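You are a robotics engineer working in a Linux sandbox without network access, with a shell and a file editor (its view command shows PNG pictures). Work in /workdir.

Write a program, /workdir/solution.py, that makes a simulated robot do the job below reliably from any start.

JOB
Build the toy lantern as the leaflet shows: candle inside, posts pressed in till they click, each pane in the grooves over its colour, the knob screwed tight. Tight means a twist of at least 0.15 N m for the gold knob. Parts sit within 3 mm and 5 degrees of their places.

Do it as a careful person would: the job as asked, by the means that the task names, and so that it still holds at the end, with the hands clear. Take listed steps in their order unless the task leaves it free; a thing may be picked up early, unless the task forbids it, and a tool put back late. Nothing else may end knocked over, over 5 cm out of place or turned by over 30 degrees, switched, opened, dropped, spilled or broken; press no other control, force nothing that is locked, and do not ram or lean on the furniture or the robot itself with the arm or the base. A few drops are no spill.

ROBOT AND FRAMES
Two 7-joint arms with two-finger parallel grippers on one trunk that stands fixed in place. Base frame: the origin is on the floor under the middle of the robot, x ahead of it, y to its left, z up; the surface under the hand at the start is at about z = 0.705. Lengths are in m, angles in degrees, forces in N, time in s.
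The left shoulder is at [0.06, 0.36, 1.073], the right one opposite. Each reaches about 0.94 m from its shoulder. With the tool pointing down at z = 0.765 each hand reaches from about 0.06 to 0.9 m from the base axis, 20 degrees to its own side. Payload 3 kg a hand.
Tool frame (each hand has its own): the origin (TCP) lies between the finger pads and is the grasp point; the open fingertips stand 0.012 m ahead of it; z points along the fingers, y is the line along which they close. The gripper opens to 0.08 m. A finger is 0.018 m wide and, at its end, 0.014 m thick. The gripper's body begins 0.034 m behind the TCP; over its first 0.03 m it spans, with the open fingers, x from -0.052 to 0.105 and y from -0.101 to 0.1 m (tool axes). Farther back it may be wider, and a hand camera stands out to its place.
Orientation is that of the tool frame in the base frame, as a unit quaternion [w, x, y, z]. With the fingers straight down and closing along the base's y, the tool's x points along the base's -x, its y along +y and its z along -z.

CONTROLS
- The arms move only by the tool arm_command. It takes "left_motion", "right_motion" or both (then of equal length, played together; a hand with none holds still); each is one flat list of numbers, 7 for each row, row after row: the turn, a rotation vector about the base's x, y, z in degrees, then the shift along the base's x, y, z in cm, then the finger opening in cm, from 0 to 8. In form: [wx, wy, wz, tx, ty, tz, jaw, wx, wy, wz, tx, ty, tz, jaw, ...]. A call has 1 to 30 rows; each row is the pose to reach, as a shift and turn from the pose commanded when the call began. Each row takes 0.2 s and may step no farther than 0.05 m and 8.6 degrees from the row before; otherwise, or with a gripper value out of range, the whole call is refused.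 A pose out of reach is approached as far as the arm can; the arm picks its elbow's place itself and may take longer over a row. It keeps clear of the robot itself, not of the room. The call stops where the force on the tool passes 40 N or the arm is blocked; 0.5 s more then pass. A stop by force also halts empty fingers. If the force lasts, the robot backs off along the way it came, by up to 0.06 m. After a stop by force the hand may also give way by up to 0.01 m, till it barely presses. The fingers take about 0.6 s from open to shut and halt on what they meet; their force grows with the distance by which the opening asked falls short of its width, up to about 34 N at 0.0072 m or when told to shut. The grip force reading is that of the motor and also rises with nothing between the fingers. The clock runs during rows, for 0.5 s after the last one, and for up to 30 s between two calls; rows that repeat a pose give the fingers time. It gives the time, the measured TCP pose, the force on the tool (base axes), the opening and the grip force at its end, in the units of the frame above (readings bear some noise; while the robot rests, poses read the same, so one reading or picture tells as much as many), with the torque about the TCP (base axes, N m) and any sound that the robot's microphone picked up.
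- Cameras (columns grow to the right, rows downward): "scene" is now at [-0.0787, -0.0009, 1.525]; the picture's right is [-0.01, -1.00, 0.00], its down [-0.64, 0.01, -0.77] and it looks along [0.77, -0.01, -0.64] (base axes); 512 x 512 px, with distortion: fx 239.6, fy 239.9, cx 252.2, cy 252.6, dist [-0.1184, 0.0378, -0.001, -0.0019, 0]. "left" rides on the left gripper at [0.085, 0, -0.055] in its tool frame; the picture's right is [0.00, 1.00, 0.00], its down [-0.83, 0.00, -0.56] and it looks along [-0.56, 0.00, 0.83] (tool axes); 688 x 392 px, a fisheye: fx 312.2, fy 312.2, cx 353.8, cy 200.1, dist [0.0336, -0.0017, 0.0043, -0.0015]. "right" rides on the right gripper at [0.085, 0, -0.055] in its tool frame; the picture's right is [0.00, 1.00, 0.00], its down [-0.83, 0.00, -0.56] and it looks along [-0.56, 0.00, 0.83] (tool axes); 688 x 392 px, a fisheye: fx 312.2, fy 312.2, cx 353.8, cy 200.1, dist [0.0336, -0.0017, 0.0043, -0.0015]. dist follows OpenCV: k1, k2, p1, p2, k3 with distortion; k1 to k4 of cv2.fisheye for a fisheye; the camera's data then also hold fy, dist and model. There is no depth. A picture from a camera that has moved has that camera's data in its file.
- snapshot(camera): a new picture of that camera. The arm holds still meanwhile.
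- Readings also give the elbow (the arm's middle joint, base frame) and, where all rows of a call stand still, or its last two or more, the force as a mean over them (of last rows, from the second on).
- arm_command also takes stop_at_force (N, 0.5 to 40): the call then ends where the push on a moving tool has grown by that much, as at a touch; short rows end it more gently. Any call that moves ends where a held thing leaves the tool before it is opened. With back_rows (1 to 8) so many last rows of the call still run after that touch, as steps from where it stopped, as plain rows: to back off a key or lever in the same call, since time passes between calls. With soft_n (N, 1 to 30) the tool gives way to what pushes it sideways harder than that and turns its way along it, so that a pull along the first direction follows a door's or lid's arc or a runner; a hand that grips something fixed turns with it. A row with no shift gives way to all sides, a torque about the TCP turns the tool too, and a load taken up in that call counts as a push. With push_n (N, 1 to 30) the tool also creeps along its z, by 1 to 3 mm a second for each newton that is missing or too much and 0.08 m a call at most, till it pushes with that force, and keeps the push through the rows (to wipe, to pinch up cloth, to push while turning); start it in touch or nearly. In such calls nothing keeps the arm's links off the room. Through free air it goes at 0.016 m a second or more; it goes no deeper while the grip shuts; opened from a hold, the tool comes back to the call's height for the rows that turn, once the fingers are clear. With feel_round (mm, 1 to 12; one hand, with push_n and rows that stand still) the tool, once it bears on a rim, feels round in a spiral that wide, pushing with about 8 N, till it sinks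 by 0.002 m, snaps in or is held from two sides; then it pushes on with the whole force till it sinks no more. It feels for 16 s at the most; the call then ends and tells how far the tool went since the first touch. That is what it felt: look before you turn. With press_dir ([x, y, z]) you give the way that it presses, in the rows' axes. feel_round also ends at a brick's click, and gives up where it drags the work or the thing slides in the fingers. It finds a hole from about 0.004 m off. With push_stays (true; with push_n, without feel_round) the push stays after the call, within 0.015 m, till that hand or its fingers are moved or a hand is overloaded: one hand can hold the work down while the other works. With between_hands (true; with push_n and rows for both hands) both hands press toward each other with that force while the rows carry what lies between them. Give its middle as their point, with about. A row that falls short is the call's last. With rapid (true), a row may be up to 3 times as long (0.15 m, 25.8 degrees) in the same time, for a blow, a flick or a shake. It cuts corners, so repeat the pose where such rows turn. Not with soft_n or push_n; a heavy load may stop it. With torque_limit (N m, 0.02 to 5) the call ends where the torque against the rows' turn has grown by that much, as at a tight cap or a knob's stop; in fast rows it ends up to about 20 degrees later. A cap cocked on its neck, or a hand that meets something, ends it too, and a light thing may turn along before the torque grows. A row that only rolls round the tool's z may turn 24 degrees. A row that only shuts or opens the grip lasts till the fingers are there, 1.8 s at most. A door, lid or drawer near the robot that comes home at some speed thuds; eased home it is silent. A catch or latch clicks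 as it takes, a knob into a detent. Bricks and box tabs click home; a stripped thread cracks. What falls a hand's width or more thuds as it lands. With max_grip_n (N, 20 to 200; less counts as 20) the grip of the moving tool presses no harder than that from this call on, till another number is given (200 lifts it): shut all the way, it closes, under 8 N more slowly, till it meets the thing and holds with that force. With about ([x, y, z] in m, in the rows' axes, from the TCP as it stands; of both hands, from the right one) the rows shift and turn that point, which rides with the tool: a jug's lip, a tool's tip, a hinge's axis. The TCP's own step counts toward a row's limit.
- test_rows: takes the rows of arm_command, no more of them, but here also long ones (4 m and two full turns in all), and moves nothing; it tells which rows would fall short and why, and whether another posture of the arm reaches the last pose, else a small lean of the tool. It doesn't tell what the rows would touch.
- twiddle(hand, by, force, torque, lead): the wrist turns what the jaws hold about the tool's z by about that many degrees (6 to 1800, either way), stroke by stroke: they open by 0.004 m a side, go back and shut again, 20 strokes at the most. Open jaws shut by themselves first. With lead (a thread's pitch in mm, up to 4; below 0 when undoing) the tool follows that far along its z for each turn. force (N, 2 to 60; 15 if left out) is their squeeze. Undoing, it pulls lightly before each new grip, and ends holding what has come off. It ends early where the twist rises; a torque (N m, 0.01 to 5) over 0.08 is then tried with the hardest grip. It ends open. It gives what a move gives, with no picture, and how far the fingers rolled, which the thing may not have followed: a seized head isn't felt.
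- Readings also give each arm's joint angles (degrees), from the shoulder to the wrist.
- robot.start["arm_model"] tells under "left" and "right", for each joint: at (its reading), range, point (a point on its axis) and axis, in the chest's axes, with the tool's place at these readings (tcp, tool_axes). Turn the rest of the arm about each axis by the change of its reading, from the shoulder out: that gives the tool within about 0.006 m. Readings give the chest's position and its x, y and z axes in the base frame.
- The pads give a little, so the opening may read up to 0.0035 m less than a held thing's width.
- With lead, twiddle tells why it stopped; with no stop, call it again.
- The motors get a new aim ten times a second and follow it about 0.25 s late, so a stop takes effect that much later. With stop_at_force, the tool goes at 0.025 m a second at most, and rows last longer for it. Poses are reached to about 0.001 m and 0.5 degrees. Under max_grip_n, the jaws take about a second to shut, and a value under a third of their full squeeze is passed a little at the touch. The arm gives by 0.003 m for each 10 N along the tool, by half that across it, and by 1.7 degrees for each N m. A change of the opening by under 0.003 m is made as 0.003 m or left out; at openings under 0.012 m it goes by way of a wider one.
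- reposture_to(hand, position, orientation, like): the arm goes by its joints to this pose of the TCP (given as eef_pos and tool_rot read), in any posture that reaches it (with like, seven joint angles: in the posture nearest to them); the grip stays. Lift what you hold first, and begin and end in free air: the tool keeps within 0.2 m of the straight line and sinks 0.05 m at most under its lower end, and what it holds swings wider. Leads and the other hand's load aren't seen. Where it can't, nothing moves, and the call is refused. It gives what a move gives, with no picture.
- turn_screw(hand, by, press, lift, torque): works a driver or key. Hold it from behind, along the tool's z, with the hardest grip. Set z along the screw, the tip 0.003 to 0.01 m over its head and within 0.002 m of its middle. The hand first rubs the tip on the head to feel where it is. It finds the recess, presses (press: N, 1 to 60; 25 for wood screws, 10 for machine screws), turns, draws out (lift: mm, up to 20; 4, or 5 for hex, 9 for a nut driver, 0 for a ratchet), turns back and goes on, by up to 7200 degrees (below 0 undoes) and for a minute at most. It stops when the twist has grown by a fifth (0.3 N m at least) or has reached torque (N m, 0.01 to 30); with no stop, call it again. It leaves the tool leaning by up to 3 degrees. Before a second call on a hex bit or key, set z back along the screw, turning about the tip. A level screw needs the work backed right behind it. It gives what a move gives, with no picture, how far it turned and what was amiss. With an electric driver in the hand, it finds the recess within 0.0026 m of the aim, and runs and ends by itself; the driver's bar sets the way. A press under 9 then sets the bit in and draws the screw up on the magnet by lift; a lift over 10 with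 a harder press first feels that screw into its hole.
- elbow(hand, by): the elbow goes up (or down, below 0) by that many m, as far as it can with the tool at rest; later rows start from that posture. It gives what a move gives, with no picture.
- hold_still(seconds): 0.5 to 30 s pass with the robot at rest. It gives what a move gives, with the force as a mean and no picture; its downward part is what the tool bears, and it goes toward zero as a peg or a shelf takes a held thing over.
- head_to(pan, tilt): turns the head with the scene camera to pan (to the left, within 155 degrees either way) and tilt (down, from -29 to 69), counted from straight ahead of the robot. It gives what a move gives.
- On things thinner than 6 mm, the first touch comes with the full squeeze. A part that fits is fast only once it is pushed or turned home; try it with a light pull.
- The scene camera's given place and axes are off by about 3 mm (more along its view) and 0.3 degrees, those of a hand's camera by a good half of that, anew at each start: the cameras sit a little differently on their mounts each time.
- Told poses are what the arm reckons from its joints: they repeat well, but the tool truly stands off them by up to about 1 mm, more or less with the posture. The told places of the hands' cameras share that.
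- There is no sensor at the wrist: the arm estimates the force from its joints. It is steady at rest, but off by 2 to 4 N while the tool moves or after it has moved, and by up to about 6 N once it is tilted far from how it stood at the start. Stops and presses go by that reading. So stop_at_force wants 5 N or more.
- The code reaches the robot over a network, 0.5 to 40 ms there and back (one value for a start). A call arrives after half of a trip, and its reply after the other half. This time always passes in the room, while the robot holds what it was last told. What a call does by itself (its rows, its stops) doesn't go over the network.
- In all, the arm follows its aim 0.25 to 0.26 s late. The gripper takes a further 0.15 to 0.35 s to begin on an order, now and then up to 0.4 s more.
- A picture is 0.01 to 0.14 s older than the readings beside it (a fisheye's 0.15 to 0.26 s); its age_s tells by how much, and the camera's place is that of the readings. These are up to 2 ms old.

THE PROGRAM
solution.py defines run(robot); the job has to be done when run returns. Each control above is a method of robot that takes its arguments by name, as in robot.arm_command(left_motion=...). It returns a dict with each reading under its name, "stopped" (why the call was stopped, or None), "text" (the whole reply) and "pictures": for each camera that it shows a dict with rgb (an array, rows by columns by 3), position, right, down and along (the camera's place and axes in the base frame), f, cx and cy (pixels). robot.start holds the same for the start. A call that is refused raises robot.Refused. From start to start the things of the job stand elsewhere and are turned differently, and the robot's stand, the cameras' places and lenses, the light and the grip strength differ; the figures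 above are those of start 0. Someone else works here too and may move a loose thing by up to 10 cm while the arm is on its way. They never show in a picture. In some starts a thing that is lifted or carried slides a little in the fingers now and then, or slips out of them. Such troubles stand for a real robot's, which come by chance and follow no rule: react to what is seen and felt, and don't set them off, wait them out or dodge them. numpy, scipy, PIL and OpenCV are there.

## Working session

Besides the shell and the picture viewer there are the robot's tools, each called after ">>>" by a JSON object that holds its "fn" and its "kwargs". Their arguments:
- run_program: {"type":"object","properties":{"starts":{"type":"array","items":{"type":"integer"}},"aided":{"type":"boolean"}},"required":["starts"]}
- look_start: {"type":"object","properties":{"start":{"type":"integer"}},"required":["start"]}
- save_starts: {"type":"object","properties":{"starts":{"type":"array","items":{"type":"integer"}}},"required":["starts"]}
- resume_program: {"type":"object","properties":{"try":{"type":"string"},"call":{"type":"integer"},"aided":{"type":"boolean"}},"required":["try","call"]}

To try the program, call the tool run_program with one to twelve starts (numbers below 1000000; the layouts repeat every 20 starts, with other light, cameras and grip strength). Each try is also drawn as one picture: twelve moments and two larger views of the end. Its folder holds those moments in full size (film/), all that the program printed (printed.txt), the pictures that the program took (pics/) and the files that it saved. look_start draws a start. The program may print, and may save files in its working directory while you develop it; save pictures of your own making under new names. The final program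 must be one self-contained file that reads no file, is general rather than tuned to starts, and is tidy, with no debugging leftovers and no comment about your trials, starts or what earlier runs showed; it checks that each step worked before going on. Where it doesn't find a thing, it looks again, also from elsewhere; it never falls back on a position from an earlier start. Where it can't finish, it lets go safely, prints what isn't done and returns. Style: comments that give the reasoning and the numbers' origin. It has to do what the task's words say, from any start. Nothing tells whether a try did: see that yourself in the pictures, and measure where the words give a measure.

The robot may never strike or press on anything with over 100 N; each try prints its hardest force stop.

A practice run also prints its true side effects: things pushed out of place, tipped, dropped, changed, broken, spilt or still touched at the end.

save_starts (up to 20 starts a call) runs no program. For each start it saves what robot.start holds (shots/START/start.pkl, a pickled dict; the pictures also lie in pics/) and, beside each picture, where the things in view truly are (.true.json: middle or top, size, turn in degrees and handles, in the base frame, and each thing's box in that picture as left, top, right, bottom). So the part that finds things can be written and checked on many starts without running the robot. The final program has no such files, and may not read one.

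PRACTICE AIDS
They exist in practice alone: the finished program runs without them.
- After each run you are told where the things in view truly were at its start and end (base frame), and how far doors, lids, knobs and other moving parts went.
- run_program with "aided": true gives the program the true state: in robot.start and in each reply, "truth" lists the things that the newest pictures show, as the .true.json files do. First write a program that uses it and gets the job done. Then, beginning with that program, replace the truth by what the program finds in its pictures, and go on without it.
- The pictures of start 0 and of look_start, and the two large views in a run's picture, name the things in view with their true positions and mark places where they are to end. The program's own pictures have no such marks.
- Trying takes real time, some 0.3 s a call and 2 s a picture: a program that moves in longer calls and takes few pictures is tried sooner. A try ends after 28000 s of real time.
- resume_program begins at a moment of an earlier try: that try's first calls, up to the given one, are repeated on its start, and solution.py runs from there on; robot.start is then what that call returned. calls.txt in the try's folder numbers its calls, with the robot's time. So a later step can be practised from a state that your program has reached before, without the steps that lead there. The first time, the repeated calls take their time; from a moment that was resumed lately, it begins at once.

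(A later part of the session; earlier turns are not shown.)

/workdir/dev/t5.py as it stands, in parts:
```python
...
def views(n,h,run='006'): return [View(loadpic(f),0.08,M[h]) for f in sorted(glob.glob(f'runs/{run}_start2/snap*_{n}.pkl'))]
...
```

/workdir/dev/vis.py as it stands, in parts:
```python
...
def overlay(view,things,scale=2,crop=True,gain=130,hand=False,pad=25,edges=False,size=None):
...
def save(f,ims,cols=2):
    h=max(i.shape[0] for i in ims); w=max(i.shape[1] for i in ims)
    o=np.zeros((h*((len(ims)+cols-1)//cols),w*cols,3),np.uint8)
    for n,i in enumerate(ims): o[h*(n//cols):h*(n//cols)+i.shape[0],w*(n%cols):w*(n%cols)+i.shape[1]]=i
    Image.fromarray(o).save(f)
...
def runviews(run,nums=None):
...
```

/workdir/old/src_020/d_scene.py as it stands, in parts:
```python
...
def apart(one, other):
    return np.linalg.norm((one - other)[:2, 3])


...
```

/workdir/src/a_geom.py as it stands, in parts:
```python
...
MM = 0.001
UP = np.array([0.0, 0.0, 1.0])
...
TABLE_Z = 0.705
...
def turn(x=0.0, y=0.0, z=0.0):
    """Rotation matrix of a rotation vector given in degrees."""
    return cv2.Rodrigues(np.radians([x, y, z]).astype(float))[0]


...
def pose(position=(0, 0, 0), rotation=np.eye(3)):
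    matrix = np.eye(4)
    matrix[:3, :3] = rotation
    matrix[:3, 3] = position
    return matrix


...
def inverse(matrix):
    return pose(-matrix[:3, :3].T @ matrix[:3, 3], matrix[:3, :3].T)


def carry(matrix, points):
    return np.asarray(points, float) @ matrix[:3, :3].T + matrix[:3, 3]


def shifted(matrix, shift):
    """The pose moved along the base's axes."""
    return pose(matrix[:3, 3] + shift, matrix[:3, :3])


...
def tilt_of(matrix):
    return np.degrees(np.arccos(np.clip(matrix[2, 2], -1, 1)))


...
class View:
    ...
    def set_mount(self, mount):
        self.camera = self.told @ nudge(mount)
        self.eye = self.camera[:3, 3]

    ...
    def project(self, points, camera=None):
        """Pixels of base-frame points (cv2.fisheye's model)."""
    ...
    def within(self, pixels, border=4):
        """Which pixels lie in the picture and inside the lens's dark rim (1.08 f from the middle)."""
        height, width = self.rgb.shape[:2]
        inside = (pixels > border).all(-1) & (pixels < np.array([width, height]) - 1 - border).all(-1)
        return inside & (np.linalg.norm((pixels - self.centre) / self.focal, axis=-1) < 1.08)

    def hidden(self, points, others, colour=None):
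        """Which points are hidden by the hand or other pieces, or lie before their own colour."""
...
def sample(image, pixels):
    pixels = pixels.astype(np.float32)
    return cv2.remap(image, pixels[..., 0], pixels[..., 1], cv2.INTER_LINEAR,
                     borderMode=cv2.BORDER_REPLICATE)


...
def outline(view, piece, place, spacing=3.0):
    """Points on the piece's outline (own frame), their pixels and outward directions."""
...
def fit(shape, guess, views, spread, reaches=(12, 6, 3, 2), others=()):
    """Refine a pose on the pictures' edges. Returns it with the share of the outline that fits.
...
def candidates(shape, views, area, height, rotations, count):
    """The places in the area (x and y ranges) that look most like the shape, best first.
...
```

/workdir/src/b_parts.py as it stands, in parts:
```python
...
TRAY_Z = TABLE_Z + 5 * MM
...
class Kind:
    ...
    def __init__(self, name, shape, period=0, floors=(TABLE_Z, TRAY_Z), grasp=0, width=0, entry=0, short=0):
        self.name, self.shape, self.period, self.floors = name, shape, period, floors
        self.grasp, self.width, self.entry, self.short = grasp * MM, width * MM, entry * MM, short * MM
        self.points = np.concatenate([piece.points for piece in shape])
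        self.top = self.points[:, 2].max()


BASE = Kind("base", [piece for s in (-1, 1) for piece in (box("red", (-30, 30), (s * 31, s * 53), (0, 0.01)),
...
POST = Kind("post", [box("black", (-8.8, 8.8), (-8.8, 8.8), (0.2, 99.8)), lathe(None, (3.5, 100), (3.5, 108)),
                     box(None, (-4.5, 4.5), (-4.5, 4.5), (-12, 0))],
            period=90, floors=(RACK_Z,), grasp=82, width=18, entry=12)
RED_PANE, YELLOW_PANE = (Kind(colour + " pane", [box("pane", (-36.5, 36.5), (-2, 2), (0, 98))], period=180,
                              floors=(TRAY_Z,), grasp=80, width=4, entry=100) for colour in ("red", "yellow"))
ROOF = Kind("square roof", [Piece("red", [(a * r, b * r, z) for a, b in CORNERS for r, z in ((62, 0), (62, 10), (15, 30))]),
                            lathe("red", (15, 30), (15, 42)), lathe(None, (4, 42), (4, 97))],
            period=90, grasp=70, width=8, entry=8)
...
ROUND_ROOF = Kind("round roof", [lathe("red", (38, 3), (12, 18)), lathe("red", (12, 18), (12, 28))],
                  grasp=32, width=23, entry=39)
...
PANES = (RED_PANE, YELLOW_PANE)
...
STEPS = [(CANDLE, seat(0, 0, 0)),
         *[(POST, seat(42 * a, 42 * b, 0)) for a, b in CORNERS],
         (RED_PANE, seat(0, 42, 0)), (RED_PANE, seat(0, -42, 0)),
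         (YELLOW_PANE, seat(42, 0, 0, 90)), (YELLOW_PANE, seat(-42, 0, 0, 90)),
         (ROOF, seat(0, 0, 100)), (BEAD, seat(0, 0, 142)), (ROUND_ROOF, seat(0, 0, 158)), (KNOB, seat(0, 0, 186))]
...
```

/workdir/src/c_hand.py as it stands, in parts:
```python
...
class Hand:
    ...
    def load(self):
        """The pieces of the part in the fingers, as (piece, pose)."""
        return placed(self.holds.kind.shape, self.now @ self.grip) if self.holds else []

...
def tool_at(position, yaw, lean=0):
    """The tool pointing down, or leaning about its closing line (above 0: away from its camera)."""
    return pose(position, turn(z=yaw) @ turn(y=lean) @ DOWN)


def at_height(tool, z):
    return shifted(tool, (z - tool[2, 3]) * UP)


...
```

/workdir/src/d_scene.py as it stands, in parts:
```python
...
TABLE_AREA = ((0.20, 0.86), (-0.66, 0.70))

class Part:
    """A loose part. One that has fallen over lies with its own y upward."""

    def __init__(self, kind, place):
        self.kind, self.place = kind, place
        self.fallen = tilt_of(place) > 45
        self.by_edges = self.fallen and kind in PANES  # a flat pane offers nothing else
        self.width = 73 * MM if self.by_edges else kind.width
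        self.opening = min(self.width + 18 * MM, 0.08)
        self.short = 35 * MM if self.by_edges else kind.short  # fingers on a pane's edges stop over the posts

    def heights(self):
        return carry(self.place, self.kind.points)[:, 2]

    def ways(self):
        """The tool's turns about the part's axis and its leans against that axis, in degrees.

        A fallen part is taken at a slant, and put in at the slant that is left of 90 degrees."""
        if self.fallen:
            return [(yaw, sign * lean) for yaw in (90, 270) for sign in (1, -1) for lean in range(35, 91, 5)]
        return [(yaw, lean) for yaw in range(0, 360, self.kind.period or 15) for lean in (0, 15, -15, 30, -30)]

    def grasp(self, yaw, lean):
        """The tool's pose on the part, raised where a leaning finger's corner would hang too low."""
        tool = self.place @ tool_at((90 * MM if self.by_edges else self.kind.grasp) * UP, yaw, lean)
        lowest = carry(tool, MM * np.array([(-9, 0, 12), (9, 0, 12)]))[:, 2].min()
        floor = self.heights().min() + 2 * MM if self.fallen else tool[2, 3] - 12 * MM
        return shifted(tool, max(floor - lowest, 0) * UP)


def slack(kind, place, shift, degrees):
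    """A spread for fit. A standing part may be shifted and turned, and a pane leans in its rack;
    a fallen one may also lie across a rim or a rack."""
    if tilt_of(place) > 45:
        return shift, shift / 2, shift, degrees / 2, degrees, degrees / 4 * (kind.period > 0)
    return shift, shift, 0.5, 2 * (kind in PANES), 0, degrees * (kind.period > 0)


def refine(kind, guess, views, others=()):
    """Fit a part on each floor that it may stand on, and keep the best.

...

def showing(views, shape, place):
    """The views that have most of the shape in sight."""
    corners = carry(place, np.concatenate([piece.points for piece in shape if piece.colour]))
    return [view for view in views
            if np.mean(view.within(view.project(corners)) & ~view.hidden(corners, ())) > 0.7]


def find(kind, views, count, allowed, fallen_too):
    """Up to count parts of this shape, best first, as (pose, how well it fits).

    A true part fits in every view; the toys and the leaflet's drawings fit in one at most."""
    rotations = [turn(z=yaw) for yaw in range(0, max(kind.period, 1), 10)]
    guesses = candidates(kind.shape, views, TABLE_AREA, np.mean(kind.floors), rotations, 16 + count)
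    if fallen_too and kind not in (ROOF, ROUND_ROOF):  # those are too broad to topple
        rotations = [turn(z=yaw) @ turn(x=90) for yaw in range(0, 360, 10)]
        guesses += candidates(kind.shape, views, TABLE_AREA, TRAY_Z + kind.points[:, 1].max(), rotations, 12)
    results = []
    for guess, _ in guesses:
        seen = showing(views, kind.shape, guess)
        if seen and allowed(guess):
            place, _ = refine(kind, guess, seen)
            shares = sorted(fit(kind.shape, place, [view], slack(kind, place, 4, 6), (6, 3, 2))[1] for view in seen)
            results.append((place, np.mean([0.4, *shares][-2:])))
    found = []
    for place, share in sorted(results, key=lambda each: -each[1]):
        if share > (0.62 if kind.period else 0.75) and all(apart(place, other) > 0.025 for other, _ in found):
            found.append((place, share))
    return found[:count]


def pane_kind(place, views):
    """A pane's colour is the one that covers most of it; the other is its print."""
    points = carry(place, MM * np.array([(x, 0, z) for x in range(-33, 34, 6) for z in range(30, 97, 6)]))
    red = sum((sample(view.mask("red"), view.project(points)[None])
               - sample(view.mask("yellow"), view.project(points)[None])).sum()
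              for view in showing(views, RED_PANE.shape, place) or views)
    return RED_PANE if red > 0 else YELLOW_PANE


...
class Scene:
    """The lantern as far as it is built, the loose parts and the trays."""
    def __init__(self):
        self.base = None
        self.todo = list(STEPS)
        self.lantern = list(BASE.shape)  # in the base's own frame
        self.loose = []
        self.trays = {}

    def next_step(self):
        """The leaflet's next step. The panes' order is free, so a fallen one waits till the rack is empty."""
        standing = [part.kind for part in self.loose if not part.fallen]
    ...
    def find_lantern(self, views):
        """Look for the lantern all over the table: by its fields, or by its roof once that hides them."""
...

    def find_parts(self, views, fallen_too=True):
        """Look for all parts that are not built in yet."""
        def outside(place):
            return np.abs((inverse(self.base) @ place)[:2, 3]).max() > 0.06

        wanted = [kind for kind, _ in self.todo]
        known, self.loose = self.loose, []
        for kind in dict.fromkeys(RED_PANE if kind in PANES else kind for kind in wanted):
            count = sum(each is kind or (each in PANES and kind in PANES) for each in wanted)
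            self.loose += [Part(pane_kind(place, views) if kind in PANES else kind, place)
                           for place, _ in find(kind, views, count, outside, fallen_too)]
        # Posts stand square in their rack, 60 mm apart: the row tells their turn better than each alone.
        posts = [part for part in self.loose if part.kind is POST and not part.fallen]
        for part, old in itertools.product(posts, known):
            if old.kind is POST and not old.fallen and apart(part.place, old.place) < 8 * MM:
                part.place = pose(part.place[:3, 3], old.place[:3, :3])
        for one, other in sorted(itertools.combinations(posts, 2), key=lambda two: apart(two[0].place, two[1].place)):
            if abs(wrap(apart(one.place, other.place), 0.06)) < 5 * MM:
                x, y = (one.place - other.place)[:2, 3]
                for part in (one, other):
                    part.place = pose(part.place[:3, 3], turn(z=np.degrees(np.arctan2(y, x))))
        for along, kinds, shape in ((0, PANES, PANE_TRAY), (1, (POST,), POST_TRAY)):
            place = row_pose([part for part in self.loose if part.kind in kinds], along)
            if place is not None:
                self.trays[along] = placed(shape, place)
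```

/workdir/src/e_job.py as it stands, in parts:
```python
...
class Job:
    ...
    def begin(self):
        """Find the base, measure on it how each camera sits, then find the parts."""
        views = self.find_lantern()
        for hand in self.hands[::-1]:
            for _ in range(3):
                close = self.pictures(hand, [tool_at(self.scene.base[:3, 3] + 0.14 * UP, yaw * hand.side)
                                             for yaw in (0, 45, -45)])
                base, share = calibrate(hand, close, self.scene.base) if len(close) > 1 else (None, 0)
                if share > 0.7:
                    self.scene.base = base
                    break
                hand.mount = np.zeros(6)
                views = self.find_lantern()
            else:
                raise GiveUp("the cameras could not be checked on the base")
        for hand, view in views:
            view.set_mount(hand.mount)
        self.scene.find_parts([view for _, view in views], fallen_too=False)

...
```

>>> {"fn": "run_program", "kwargs": {"starts": [200]}}

```text
start 200: the program ran to its end; ended at 149 s after 88 calls; force stops 0; side effects: none; picture: runs/026_start200/film.png
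truly, at the start (base frame, m): lantern base middle [0.659, 0.052, 0.72], turned 100.0 degrees; toy candle middle [0.543, 0.009, 0.729], turned -113.0 degrees; red picture pane middle [0.682, -0.16, 0.759], turned -90.0 degrees; yellow picture pane middle [0.622, -0.16, 0.759], turned -90.0 degrees; yellow picture pane middle [0.502, -0.16, 0.759], turned -90.0 degrees; red picture pane middle [0.562, -0.16, 0.759], turned -90.0 degrees; square lantern roof middle [0.534, -0.302, 0.758], turned -90.0 degrees; green lantern bead middle [0.579, 0.422, 0.718], turned 60.0 degrees; round lantern roof middle [0.655, -0.268, 0.724], turned 95.0 degrees; lantern post middle [0.65, 0.389, 0.774], turned -94.0 degrees; lantern post middle [0.646, 0.329, 0.774], turned -94.0 degrees; lantern post middle [0.642, 0.27, 0.774], turned -94.0 degrees; lantern post middle [0.638, 0.21, 0.774], turned -94.0 degrees; gold knob middle [0.508, 0.363, 0.721], turned 74.0 degrees; tray of lantern posts middle [0.584, 0.304, 0.715], turned -94.0 degrees; tray of lantern panes middle [0.59, -0.24, 0.716], turned -90.0 degrees
truly, at the end (base frame, m): lantern base middle [0.659, 0.052, 0.72], turned 100.0 degrees; toy candle middle [0.543, 0.009, 0.729], turned -113.0 degrees; red picture pane middle [0.682, -0.16, 0.759], turned -90.0 degrees; yellow picture pane middle [0.622, -0.16, 0.759], turned -90.0 degrees; yellow picture pane middle [0.502, -0.16, 0.759], turned -90.0 degrees; red picture pane middle [0.562, -0.16, 0.759], turned -90.0 degrees; square lantern roof middle [0.534, -0.302, 0.758], turned -90.0 degrees; green lantern bead middle [0.579, 0.422, 0.718], turned 60.0 degrees; round lantern roof middle [0.655, -0.268, 0.724], turned 95.0 degrees; lantern post middle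 [0.65, 0.389, 0.774], turned -94.0 degrees; lantern post middle [0.646, 0.329, 0.774], turned -94.0 degrees; lantern post middle [0.642, 0.27, 0.774], turned -94.0 degrees; lantern post middle [0.638, 0.21, 0.774], turned -94.0 degrees; gold knob middle [0.508, 0.363, 0.721], turned 74.0 degrees; tray of lantern posts middle [0.584, 0.304, 0.715], turned -94.0 degrees; blue stacking ring middle [0.785, -0.12, 0.714], turned -90.0 degrees
```

```bash
cd /workdir && grep -E "RES|range|reach" runs/026_start200/log.txt | cut -c1-330 | grep -v "^{" ; tail -1 runs/026_start200/log.txt | grep -o "'range': [^]]*]"
```

```text
RES left 0.5 1.0 -90 [(60, True, [18, 5, 12, 133, 88, 48, -130]), (75, True, [14, 8, 11, 135, 100, 62, -142]), (90, True, [11, 14, 10, 135, 108, 77, -151]), (105, True, [8, 22, 11, 133, 111, 93, -158]), (120, True, [6, 31, 13, 130, 113, 107, -162])]
RES left 0.5 1.0 -120 [(60, True, [12, 15, 13, 118, 61, 72, -130]), (75, True, [10, 21, 11, 117, 70, 83, -136]), (90, True, [6, 27, 12, 115, 76, 94, -141]), (105, True, [3, 35, 15, 112, 82, 104, -145]), (120, True, [0, 43, 18, 110, 86, 113, -146])]
RES left 0.42 1.0 -90 [(60, True, [41, -6, -5, 146, 95, 44, -133]), (75, True, [38, -2, -8, 147, 106, 60, -145]), (90, True, [36, 4, -10, 148, 113, 79, -154]), (105, True, [37, 14, -14, 147, 118, 100, -161]), (120, True, [33, 24, -11, 144, 121, 118, -165])]
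RES left 0.42 1.0 -120 [(60, True, [34, 5, -7, 132, 67, 70, -133]), (75, True, [31, 10, -8, 132, 77, 84, -142]), (90, True, [31, 17, -11, 130, 84, 98, -147]), (105, True, [27, 25, -8, 128, 89, 111, -152]), (120, True, [23, 34, -4, 125, 94, 124, -154])]
RES left 0.58 1.0 -90 [(60, True, [20, 15, 5, 120, 82, 51, -125]), (75, True, [16, 18, 6, 120, 94, 64, -137]), (90, True, [12, 23, 7, 121, 103, 77, -145]), (105, True, [10, 30, 8, 119, 109, 92, -151]), (120, True, [6, 38, 11, 116, 113, 105, -156])]
RES left 0.58 1.0 -120 [(60, True, [17, 27, 4, 101, 58, 78, -127]), (75, True, [11, 32, 7, 99, 68, 88, -132]), (90, True, [7, 38, 10, 98, 75, 97, -135]), (105, True, [4, 45, 12, 95, 82, 106, -136]), (120, True, [1, 52, 17, 92, 88, 114, -137])]
RES right 0.5 1.0 -90 [(60, True, [18, 5, 11, 133, 87, 48, -129]), (75, True, [15, 8, 10, 135, 100, 62, -142]), (90, True, [12, 14, 10, 135, 107, 77, -151]), (105, True, [9, 22, 10, 133, 111, 93, -157]), (120, True, [7, 31, 12, 130, 113, 107, -162])]
RES right 0.5 1.0 -120 [(60, True, [12, 16, 12, 118, 61, 72, -130]), (75, True, [10, 21, 10, 117, 70, 83, -136]), (90, True, [6, 27, 12, 115, 77, 94, -142]), (105, True, [3, 35, 15, 113, 82, 104, -145]), (120, True, [0, 43, 18, 110, 86, 113, -146])]
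RES right 0.42 1.0 -90 [(60, True, [41, -5, -5, 145, 95, 45, -132]), (75, True, [38, -2, -8, 147, 107, 61, -146]), (90, True, [36, 4, -10, 148, 113, 79, -154]), (105, True, [37, 14, -14, 147, 118, 100, -161]), (120, True, [34, 24, -11, 144, 121, 118, -166])]
RES right 0.42 1.0 -120 [(60, True, [34, 4, -7, 132, 67, 70, -134]), (75, True, [31, 10, -8, 132, 77, 84, -142]), (90, True, [31, 17, -11, 130, 84, 98, -147]), (105, True, [27, 25, -8, 128, 89, 111, -152]), (120, True, [23, 34, -4, 125, 94, 124, -154])]
RES right 0.58 1.0 -90 [(60, True, [21, 15, 4, 120, 82, 52, -125]), (75, True, [16, 18, 5, 120, 95, 64, -137]), (90, True, [12, 23, 6, 120, 103, 77, -145]), (105, True, [8, 30, 8, 119, 109, 92, -152]), (120, True, [7, 38, 10, 116, 113, 105, -155])]
RES right 0.58 1.0 -120 [(60, True, [17, 27, 4, 101, 59, 78, -127]), (75, True, [12, 32, 6, 99, 68, 88, -132]), (90, True, [7, 38, 10, 97, 75, 97, -135]), (105, True, [3, 45, 13, 95, 81, 105, -136]), (120, True, [2, 52, 16, 92, 88, 114, -137])]
'range': [[-164.0, 164.0]
```

```bash
cd /workdir && cp -r src old/src_026 && python3 - <<'EOF'
p='src/d_scene.py'; s=open(p).read()
old=s[s.index('class Part:'):s.index('def showing')]
new='''class Part:
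    """A loose part. One that has fallen over lies with its own y upward."""

    def __init__(self, kind, place):
        self.kind, self.place = kind, place
        self.fallen = tilt_of(place) > 45
        self.handed_on = self.fallen and kind in (POST, *PANES)  # long enough for two hands
        self.by_edges = self.fallen and kind in PANES  # a flat pane offers nothing else
        self.width = 73 * MM if self.by_edges else kind.width
        self.opening = min(self.width + (10 if self.fallen else 18) * MM, 0.08)

    def heights(self):
        return carry(self.place, self.kind.points)[:, 2]

    def ways(self):
        """The tool's turn about the part's axis and its lean against it (degrees), and its height on it.

        A long part that lies is taken from above by its foot, the camera toward that end; a pane
        has the same print both ways up. A short one is taken at a slant, and put in at the slant
        that is left of 90 degrees."""
        if self.handed_on:
            ways = [(270, -lean, height * MM) for lean in (90, 75, 60, 105) for height in (36, 28, 44, 18)]
            return ways + [(90, 180 + lean, self.kind.top - height) for _, lean, height in ways if self.by_edges]
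        if self.fallen:
            return [(270, -lean, self.kind.grasp) for lean in range(35, 66, 5)]
        return [(yaw, lean, self.kind.grasp) for yaw in range(0, 360, self.kind.period or 15)
                for lean in (0, 15, -15, 30, -30, 45, -45)]

    def grasp(self, yaw, lean, height):
        """The tool's pose on the part, raised where a finger's corner would hang too low."""
        tool = self.place @ tool_at(height * UP, yaw, lean)
        lowest = carry(tool, MM * np.array([(-9, 0, 12), (9, 0, 12)]))[:, 2].min()
        floor = max(self.heights().min(), TABLE_Z) + 2 * MM if self.fallen else tool[2, 3] - 12 * MM
        return shifted(tool, max(floor - lowest, 0) * UP)


def upended(kind, place):
    """A post's or pane's pose with its ends changed over."""
    return place @ pose(kind.shape[0].points[:, 2].max() * UP, turn(y=180))


def slack(kind, place, shift, degrees):
    """A spread for fit. A standing part may be shifted and turned, and a pane leans in its rack;
    a fallen one may also lie across a rim or a rack."""
    if tilt_of(place) > 45:
        return shift, shift, shift, degrees, degrees, degrees * (kind in PANES) + degrees / 4 * (kind is POST)
    return shift, shift, 0.5, 2 * (kind in PANES), 0, degrees * (kind.period > 0)


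def refine(kind, guess, views, others=()):
    """Fit a part on each floor that it may stand on, and keep the best.

    A post is so slim that its turn may be far off: where it fits badly, other turns are tried.
    A part that fits on no floor may have dropped onto something else."""
    spread, fits = slack(kind, guess, 8, 12), []
    if tilt_of(guess) < 5 and min(abs(guess[2, 3] - z) for z in kind.floors) < 5 * MM:
        for yaw in (0, -30, 30) if kind is POST else (0,):
            if not fits or fits[0][1] < 0.8:
                fits += [fit(kind.shape, at_height(guess, z) @ pose(rotation=turn(z=yaw)), views, spread, others=others)
                         for z in kind.floors]
    best = max(fits, key=lambda each: each[1], default=(guess, 0))
    if best[1] < 0.6:
        spread = spread if tilt_of(guess) > 45 else (8, 8, 8, 5, 5, spread[5])
        for raised in (0, 15 * MM):
            place, share = fit(kind.shape, shifted(guess, raised * UP), views, spread, (16, 12, 6, 3, 2), others)
            if share > best[1] + 0.1:
                best = place, share
    return best


def stubs_fit(place, views):
    """How strong the edges are where a post at this pose has its bare wooden pin and tenon."""
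    total = 0
    for view, piece in itertools.product(views, POST.shape[1:]):
        points, pixels, normal = outline(view, piece, place, 1.0)
        keep = view.within(pixels) & ~view.hidden(carry(place, points), [(POST.shape[0], place)], "black")
        colours = sample(view.rgb, pixels[:, None] + np.array([-1.2, 1.2])[:, None] * normal[:, None])
        total += np.linalg.norm(colours[:, 0] - colours[:, 1], axis=1)[keep].sum()
    return total


'''
s=s.replace(old,new)
s=s.replace('''            place, _ = refine(kind, guess, seen)
''','''            place, _ = refine(kind, guess, seen)
            if kind is POST and tilt_of(place) > 45:
                place = max(place, upended(kind, place), key=lambda each: stubs_fit(each, seen))
''')
open(p,'w').write(s)
EOF
cat > dev/t17.py <<'EOF'
# offline: find dropped parts in the survey views of forced-drop runs
exec(open('/workdir/dev/vis.py').read())
import time,base64
TN={'candle':'toy candle','post':'lantern post','red pane':'red picture pane','yellow pane':'yellow picture pane','square roof':'square lantern roof','bead':'green lantern bead','round roof':'round lantern roof','knob':'gold knob'}
ims=[]
for d in [d for a in sys.argv[1:] for d in sorted(glob.glob(f'/workdir/runs/{a}*'))]:
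    E=json.load(open(d+'/final_truth.json')); ns=[n for n,_ in E][:8]
    V=list(runviews(d,ns).values())
    T={}
    for n,t in E:
        for o in t or []:
            if o['name'] in TN.values() and o['centre'][2]>.6: T[(o['name'],tuple(round(c,2) for c in o['centre']))]=o
    sc=Scene(); t0=time.time(); ok=sc.find_lantern(V); sc.find_parts(V); print('==',d[-12:],ok,round(time.time()-t0,1),'s')
    for p in sc.loose:
        pts=p.kind.points; c=carry(p.place,(pts.min(0)+pts.max(0))/2)
        c_=[(np.linalg.norm(np.array(o['centre'])-c),k) for k,o in T.items() if o['name']==TN[p.kind.name]]
        e,k=min(c_) if c_ else (9,None)
        o=T.pop(k) if e<.03 else None
        if o is None or e>.003 or abs(o['tilt']-tilt_of(p.place))>4 or p.fallen:
            seen=showing(V,p.kind.shape,p.place)
            extra=f"stubs {stubs_fit(p.place,seen):.1f} vs {stubs_fit(upended(POST,p.place),seen):.1f}" if p.kind is POST and p.fallen else ''
            print('  ',p.kind.name,np.round(c*1000),'tilt',round(tilt_of(p.place)),'FALSE' if o is None else f"err {np.round((c-o['centre'])*1000)} true tilt {o['tilt']}",extra)
            v=min(V,key=lambda v:np.linalg.norm(v.project(c)-[344,150]))
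            ims.append(overlay(v,[(p.kind.shape,p.place)],size=260,gain=150))
    for o in T.values(): print('   MISSED',o['name'],o['centre'],o['tilt'])
save('/tmp/a.png',ims,6)
EOF
python3 dev/t17.py 025_
```

```text
== 025_start200 True 21.6 s
   candle [527.  99. 724.] tilt 91 err [-0.  1.  1.] true tilt 91 
   post [583. 392. 726.] tilt 97 err [-0.  0.  1.] true tilt 97 stubs 44.3 vs 14.4
   red pane [ 779. -155.  722.] tilt 91 err [-0.  1.  1.] true tilt 90 
== 025_start202 True 22.1 s
   candle [ 541. -209.  723.] tilt 91 err [0. 1. 1.] true tilt 91 
   post [573.   5. 720.] tilt 90 FALSE stubs 23.3 vs 19.9
   red pane [ 487. -151.  722.] tilt 91 err [ 1. -0.  1.] true tilt 90 
   yellow pane [ 584. -189.  718.] tilt 90 err [0. 1. 0.] true tilt 90 
   yellow pane [ 584. -189.  718.] tilt 90 FALSE 
   MISSED yellow picture pane [0.455, -0.304, 0.759] 2
   MISSED lantern post [0.56, 0.29, 0.719] 90
== 025_start204 True 21.3 s
   post [568.  -1. 714.] tilt 90 err [ 1.  1. -0.] true tilt 90 stubs 41.2 vs 21.5
   red pane [ 788. -122.  718.] tilt 83 err [-1.  0.  2.] true tilt 82 
   red pane [ 788. -122.  719.] tilt 96 FALSE 
   MISSED yellow picture pane [0.493, -0.26, 0.759] 0
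== 025_start205 True 21.5 s
   post [571. 333. 725.] tilt 76 err [-1. -1.  0.] true tilt 77 stubs 21.4 vs 10.6
   yellow pane [ 774. -618.  729.] tilt 88 FALSE 
   MISSED yellow picture pane [0.495, -0.202, 0.726] 87
   MISSED square lantern roof [0.421, -0.34, 0.737] 127
== 025_start208 True 21.4 s
   post [ 651. -139.  724.] tilt 103 FALSE stubs 16.0 vs 9.8
   yellow pane [ 448. -289.  730.] tilt 88 err [-1.  0. -0.] true tilt 90 
   yellow pane [ 448. -289.  730.] tilt 91 FALSE 
   yellow pane [ 737. -553.  739.] tilt 85 FALSE 
   MISSED red picture pane [0.604, -0.184, 0.734] 117
   MISSED yellow picture pane [0.567, -0.262, 0.759] 4
   MISSED square lantern roof [0.569, -0.11, 0.778] 9
   MISSED lantern post [0.618, -0.15, 0.714] 90
== 025_start210 True 21.2 s
   candle [541. 273. 727.] tilt 93 err [-1.  0. -1.] true tilt 91 
   post [573. 360. 724.] tilt 97 err [-1.  0. -1.] true tilt 97 stubs 23.7 vs 13.3
   knob [577. 169. 718.] tilt 95 err [-0.  2. -3.] true tilt 0 
   MISSED green lantern bead [0.646, 0.074, 0.737] 0
```

View /tmp/a.png

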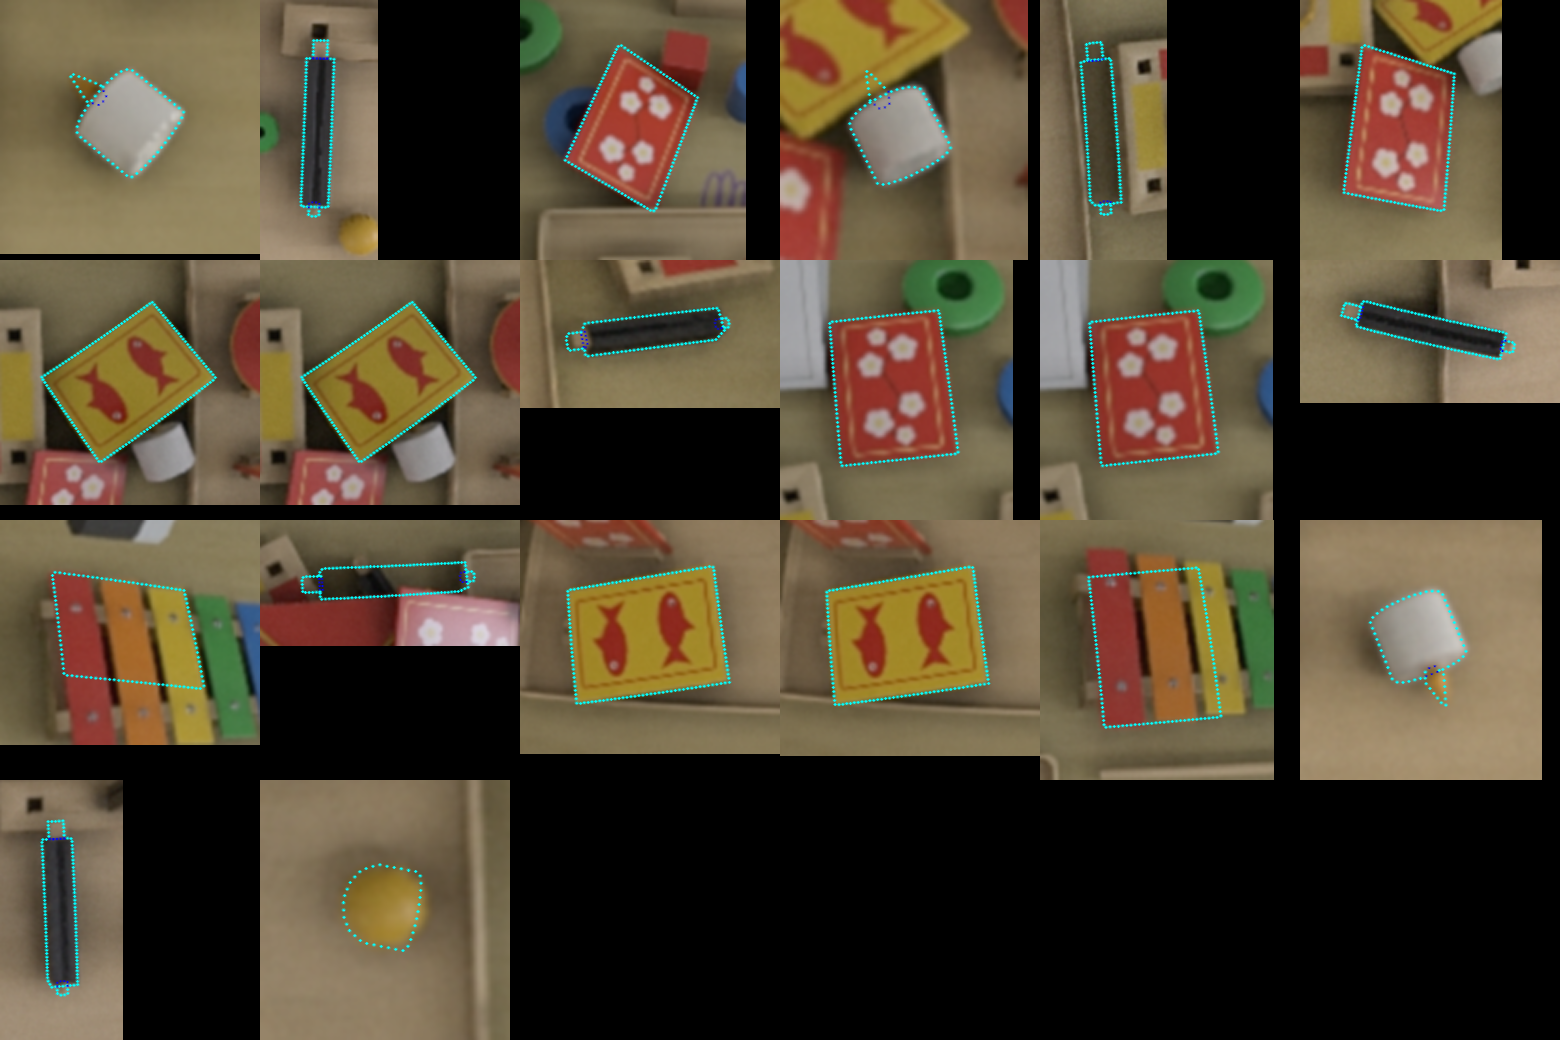

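```bash
cd /workdir && python3 - <<'EOF'
p='src/b_parts.py'; s=open(p).read()
s=s.replace('''        self.top = self.points[:, 2].max()
''','''        self.top = self.points[:, 2].max()
        self.middle = pose(shape[0].points[:, 2].max() / 2 * UP)
''')
open(p,'w').write(s)
p='src/d_scene.py'; s=open(p).read()
s=s.replace('''    return place @ pose(kind.shape[0].points[:, 2].max() * UP, turn(y=180))''','''    return place @ kind.middle @ pose(rotation=turn(y=180)) @ inverse(kind.middle)''')
old=s[s.index('def find(kind'):s.index('def pane_kind')]
new='''def agreement(kind, place, views):
    """How well a part fits in the two views that suit it best.

    A true part fits in every view; the toys and the leaflet's drawings fit in one at most."""
    shares = sorted(fit(kind.shape, place, [view], slack(kind, place, 4, 6), (6, 3, 2))[1]
                    for view in showing(views, kind.shape, place))
    return np.mean([0.4, *shares][-2:])


def find(kind, views, lying):
    """The poses at which a part of this shape seems to stand, or to lie, best first."""
    if lying:
        rotations = [turn(z=yaw) @ turn(x=90) for yaw in range(0, 360, 10)]
        guesses = candidates(kind.shape, views, TABLE_AREA, TRAY_Z + kind.points[:, 1].max(), rotations, 20)
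    else:
        rotations = [turn(z=yaw) for yaw in range(0, max(kind.period, 1), 10)]
        guesses = candidates(kind.shape, views, TABLE_AREA, np.mean(kind.floors), rotations, 20)
    results = []
    for guess, _ in guesses:
        seen = showing(views, kind.shape, guess)
        if seen:
            place, _ = refine(kind, guess, seen)
            if lying and kind is POST:
                place = max(place, upended(kind, place), key=lambda each: stubs_fit(each, seen))
            results.append((place, agreement(kind, place, seen)))
    least = 0.62 if kind.period else 0.75  # a small round outline is easily matched by chance
    return [place for place, share in sorted(results, key=lambda each: -each[1]) if share > least]


'''
s=s.replace(old,new)
old=s[s.index('    def find_parts'):s.index('        # Posts stand square')]
new='''    def find_kind(self, kind, views):
        """As many parts of this shape as are still needed: standing ones, else ones that lie."""
        alike = PANES if kind in PANES else (kind,)
        count = sum(each in alike for each, _ in self.todo)
        taken = [self.base @ place for each, place in STEPS if each in alike and not any(place is to for _, to in self.todo)]
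        found = []
        for lying in (False, True):
            # All parts stand at first, and the roofs are too broad to topple.
            if len(found) < count and not (lying and (not self.first_views or kind in (ROOF, ROUND_ROOF))):
                for place in find(kind, views, lying):
                    # What has lain there from the first is a toy or a shadow.
                    if all(apart(place @ kind.middle, other @ kind.middle) > 0.025 for other in found + taken) \\
                            and not (lying and agreement(kind, place, self.first_views) > 0.55):
                        found.append(place)
        return [Part(pane_kind(place, views) if kind in PANES else kind, place) for place in found[:count]]

    def find_parts(self, views):
        """Look for all parts that are not built in yet."""
        known = self.loose
        kinds = dict.fromkeys(RED_PANE if kind in PANES else kind for kind, _ in self.todo)
        self.loose = [part for kind in kinds for part in self.find_kind(kind, views)]
        self.first_views = self.first_views or views
'''
s=s.replace(old,new)
s=s.replace('''        self.trays = {}

''','''        self.trays = {}
        self.first_views = []

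''')
open(p,'w').write(s)
p='src/e_job.py'; s=open(p).read()
s=s.replace(", fallen_too=False","")
open(p,'w').write(s)
p='dev/t17.py'; s=open(p).read()
s=s.replace("sc=Scene(); t0","sc=Scene(); sc.first_views=list(runviews(d,range(1,9)).values()); M={json.loads(l)[1]:json.loads(l)[3] for l in open(d+'/views.txt')}; [v.set_mount(np.array(M['right' if i<4 else 'left'])) for i,v in enumerate(sc.first_views)]; t0")
s=s.replace('''if p.kind is POST and p.fallen else \'\'''','''if p.kind is POST and p.fallen else \'\'
            extra+=f' agree {agreement(p.kind,p.place,V):.2f} first {agreement(p.kind,p.place,sc.first_views):.2f}\'''')
open(p,'w').write(s)
EOF
python3 dev/t17.py 025_
```

```text
== 025_start200 True 26.8 s
   candle [527.  99. 724.] tilt 91 err [-0.  1.  1.] true tilt 91  agree 0.98 first 0.00
   post [583. 392. 726.] tilt 97 err [-0.  0.  1.] true tilt 97 stubs 44.3 vs 14.4 agree 0.99 first 0.00
   red pane [ 779. -155.  722.] tilt 91 err [-0.  1.  1.] true tilt 90  agree 0.86 first 0.00
== 025_start202 True 27.1 s
   candle [ 541. -209.  723.] tilt 91 err [0. 1. 1.] true tilt 91  agree 0.83 first 0.00
   post [560. 291. 719.] tilt 90 err [ 0.  1. -0.] true tilt 90 stubs 38.8 vs 19.0 agree 0.85 first 0.00
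   red pane [820. -23. 759.] tilt 0 FALSE  agree 0.67 first 0.67
   red pane [ 487. -151.  722.] tilt 91 err [ 1. -0.  1.] true tilt 90  agree 0.92 first 0.00
   MISSED yellow picture pane [0.584, -0.19, 0.718] 90
== 025_start204 True 22.7 s
   post [568.  -1. 714.] tilt 90 err [ 1.  1. -0.] true tilt 90 stubs 41.2 vs 21.5 agree 0.91 first 0.00
   red pane [ 788. -122.  718.] tilt 83 err [-1.  0.  2.] true tilt 82  agree 0.98 first 0.00
== 025_start205 True 23.8 s
   post [571. 333. 725.] tilt 76 err [-1. -1.  0.] true tilt 77 stubs 21.4 vs 10.6 agree 0.95 first 0.00
   yellow pane [ 495. -202.  727.] tilt 95 err [-0. -0.  1.] true tilt 87  agree 0.89 first 0.00
   MISSED square lantern roof [0.421, -0.34, 0.737] 127
== 025_start208 True 24.1 s
   post [ 651. -139.  724.] tilt 103 FALSE stubs 16.0 vs 9.8 agree 0.64 first 0.00
   red pane [ 730. -672.  771.] tilt 31 FALSE  agree 0.62 first 0.66
   yellow pane [ 448. -289.  730.] tilt 88 err [-1.  0. -0.] true tilt 90  agree 0.99 first 0.00
   MISSED red picture pane [0.604, -0.184, 0.734] 117
   MISSED lantern post [0.618, -0.15, 0.714] 90
== 025_start210 True 22.7 s
   candle [541. 273. 727.] tilt 93 err [-1.  0. -1.] true tilt 91  agree 0.94 first 0.00
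   post [573. 360. 724.] tilt 97 err [-1.  0. -1.] true tilt 97 stubs 23.7 vs 13.3 agree 1.00 first 0.00
```

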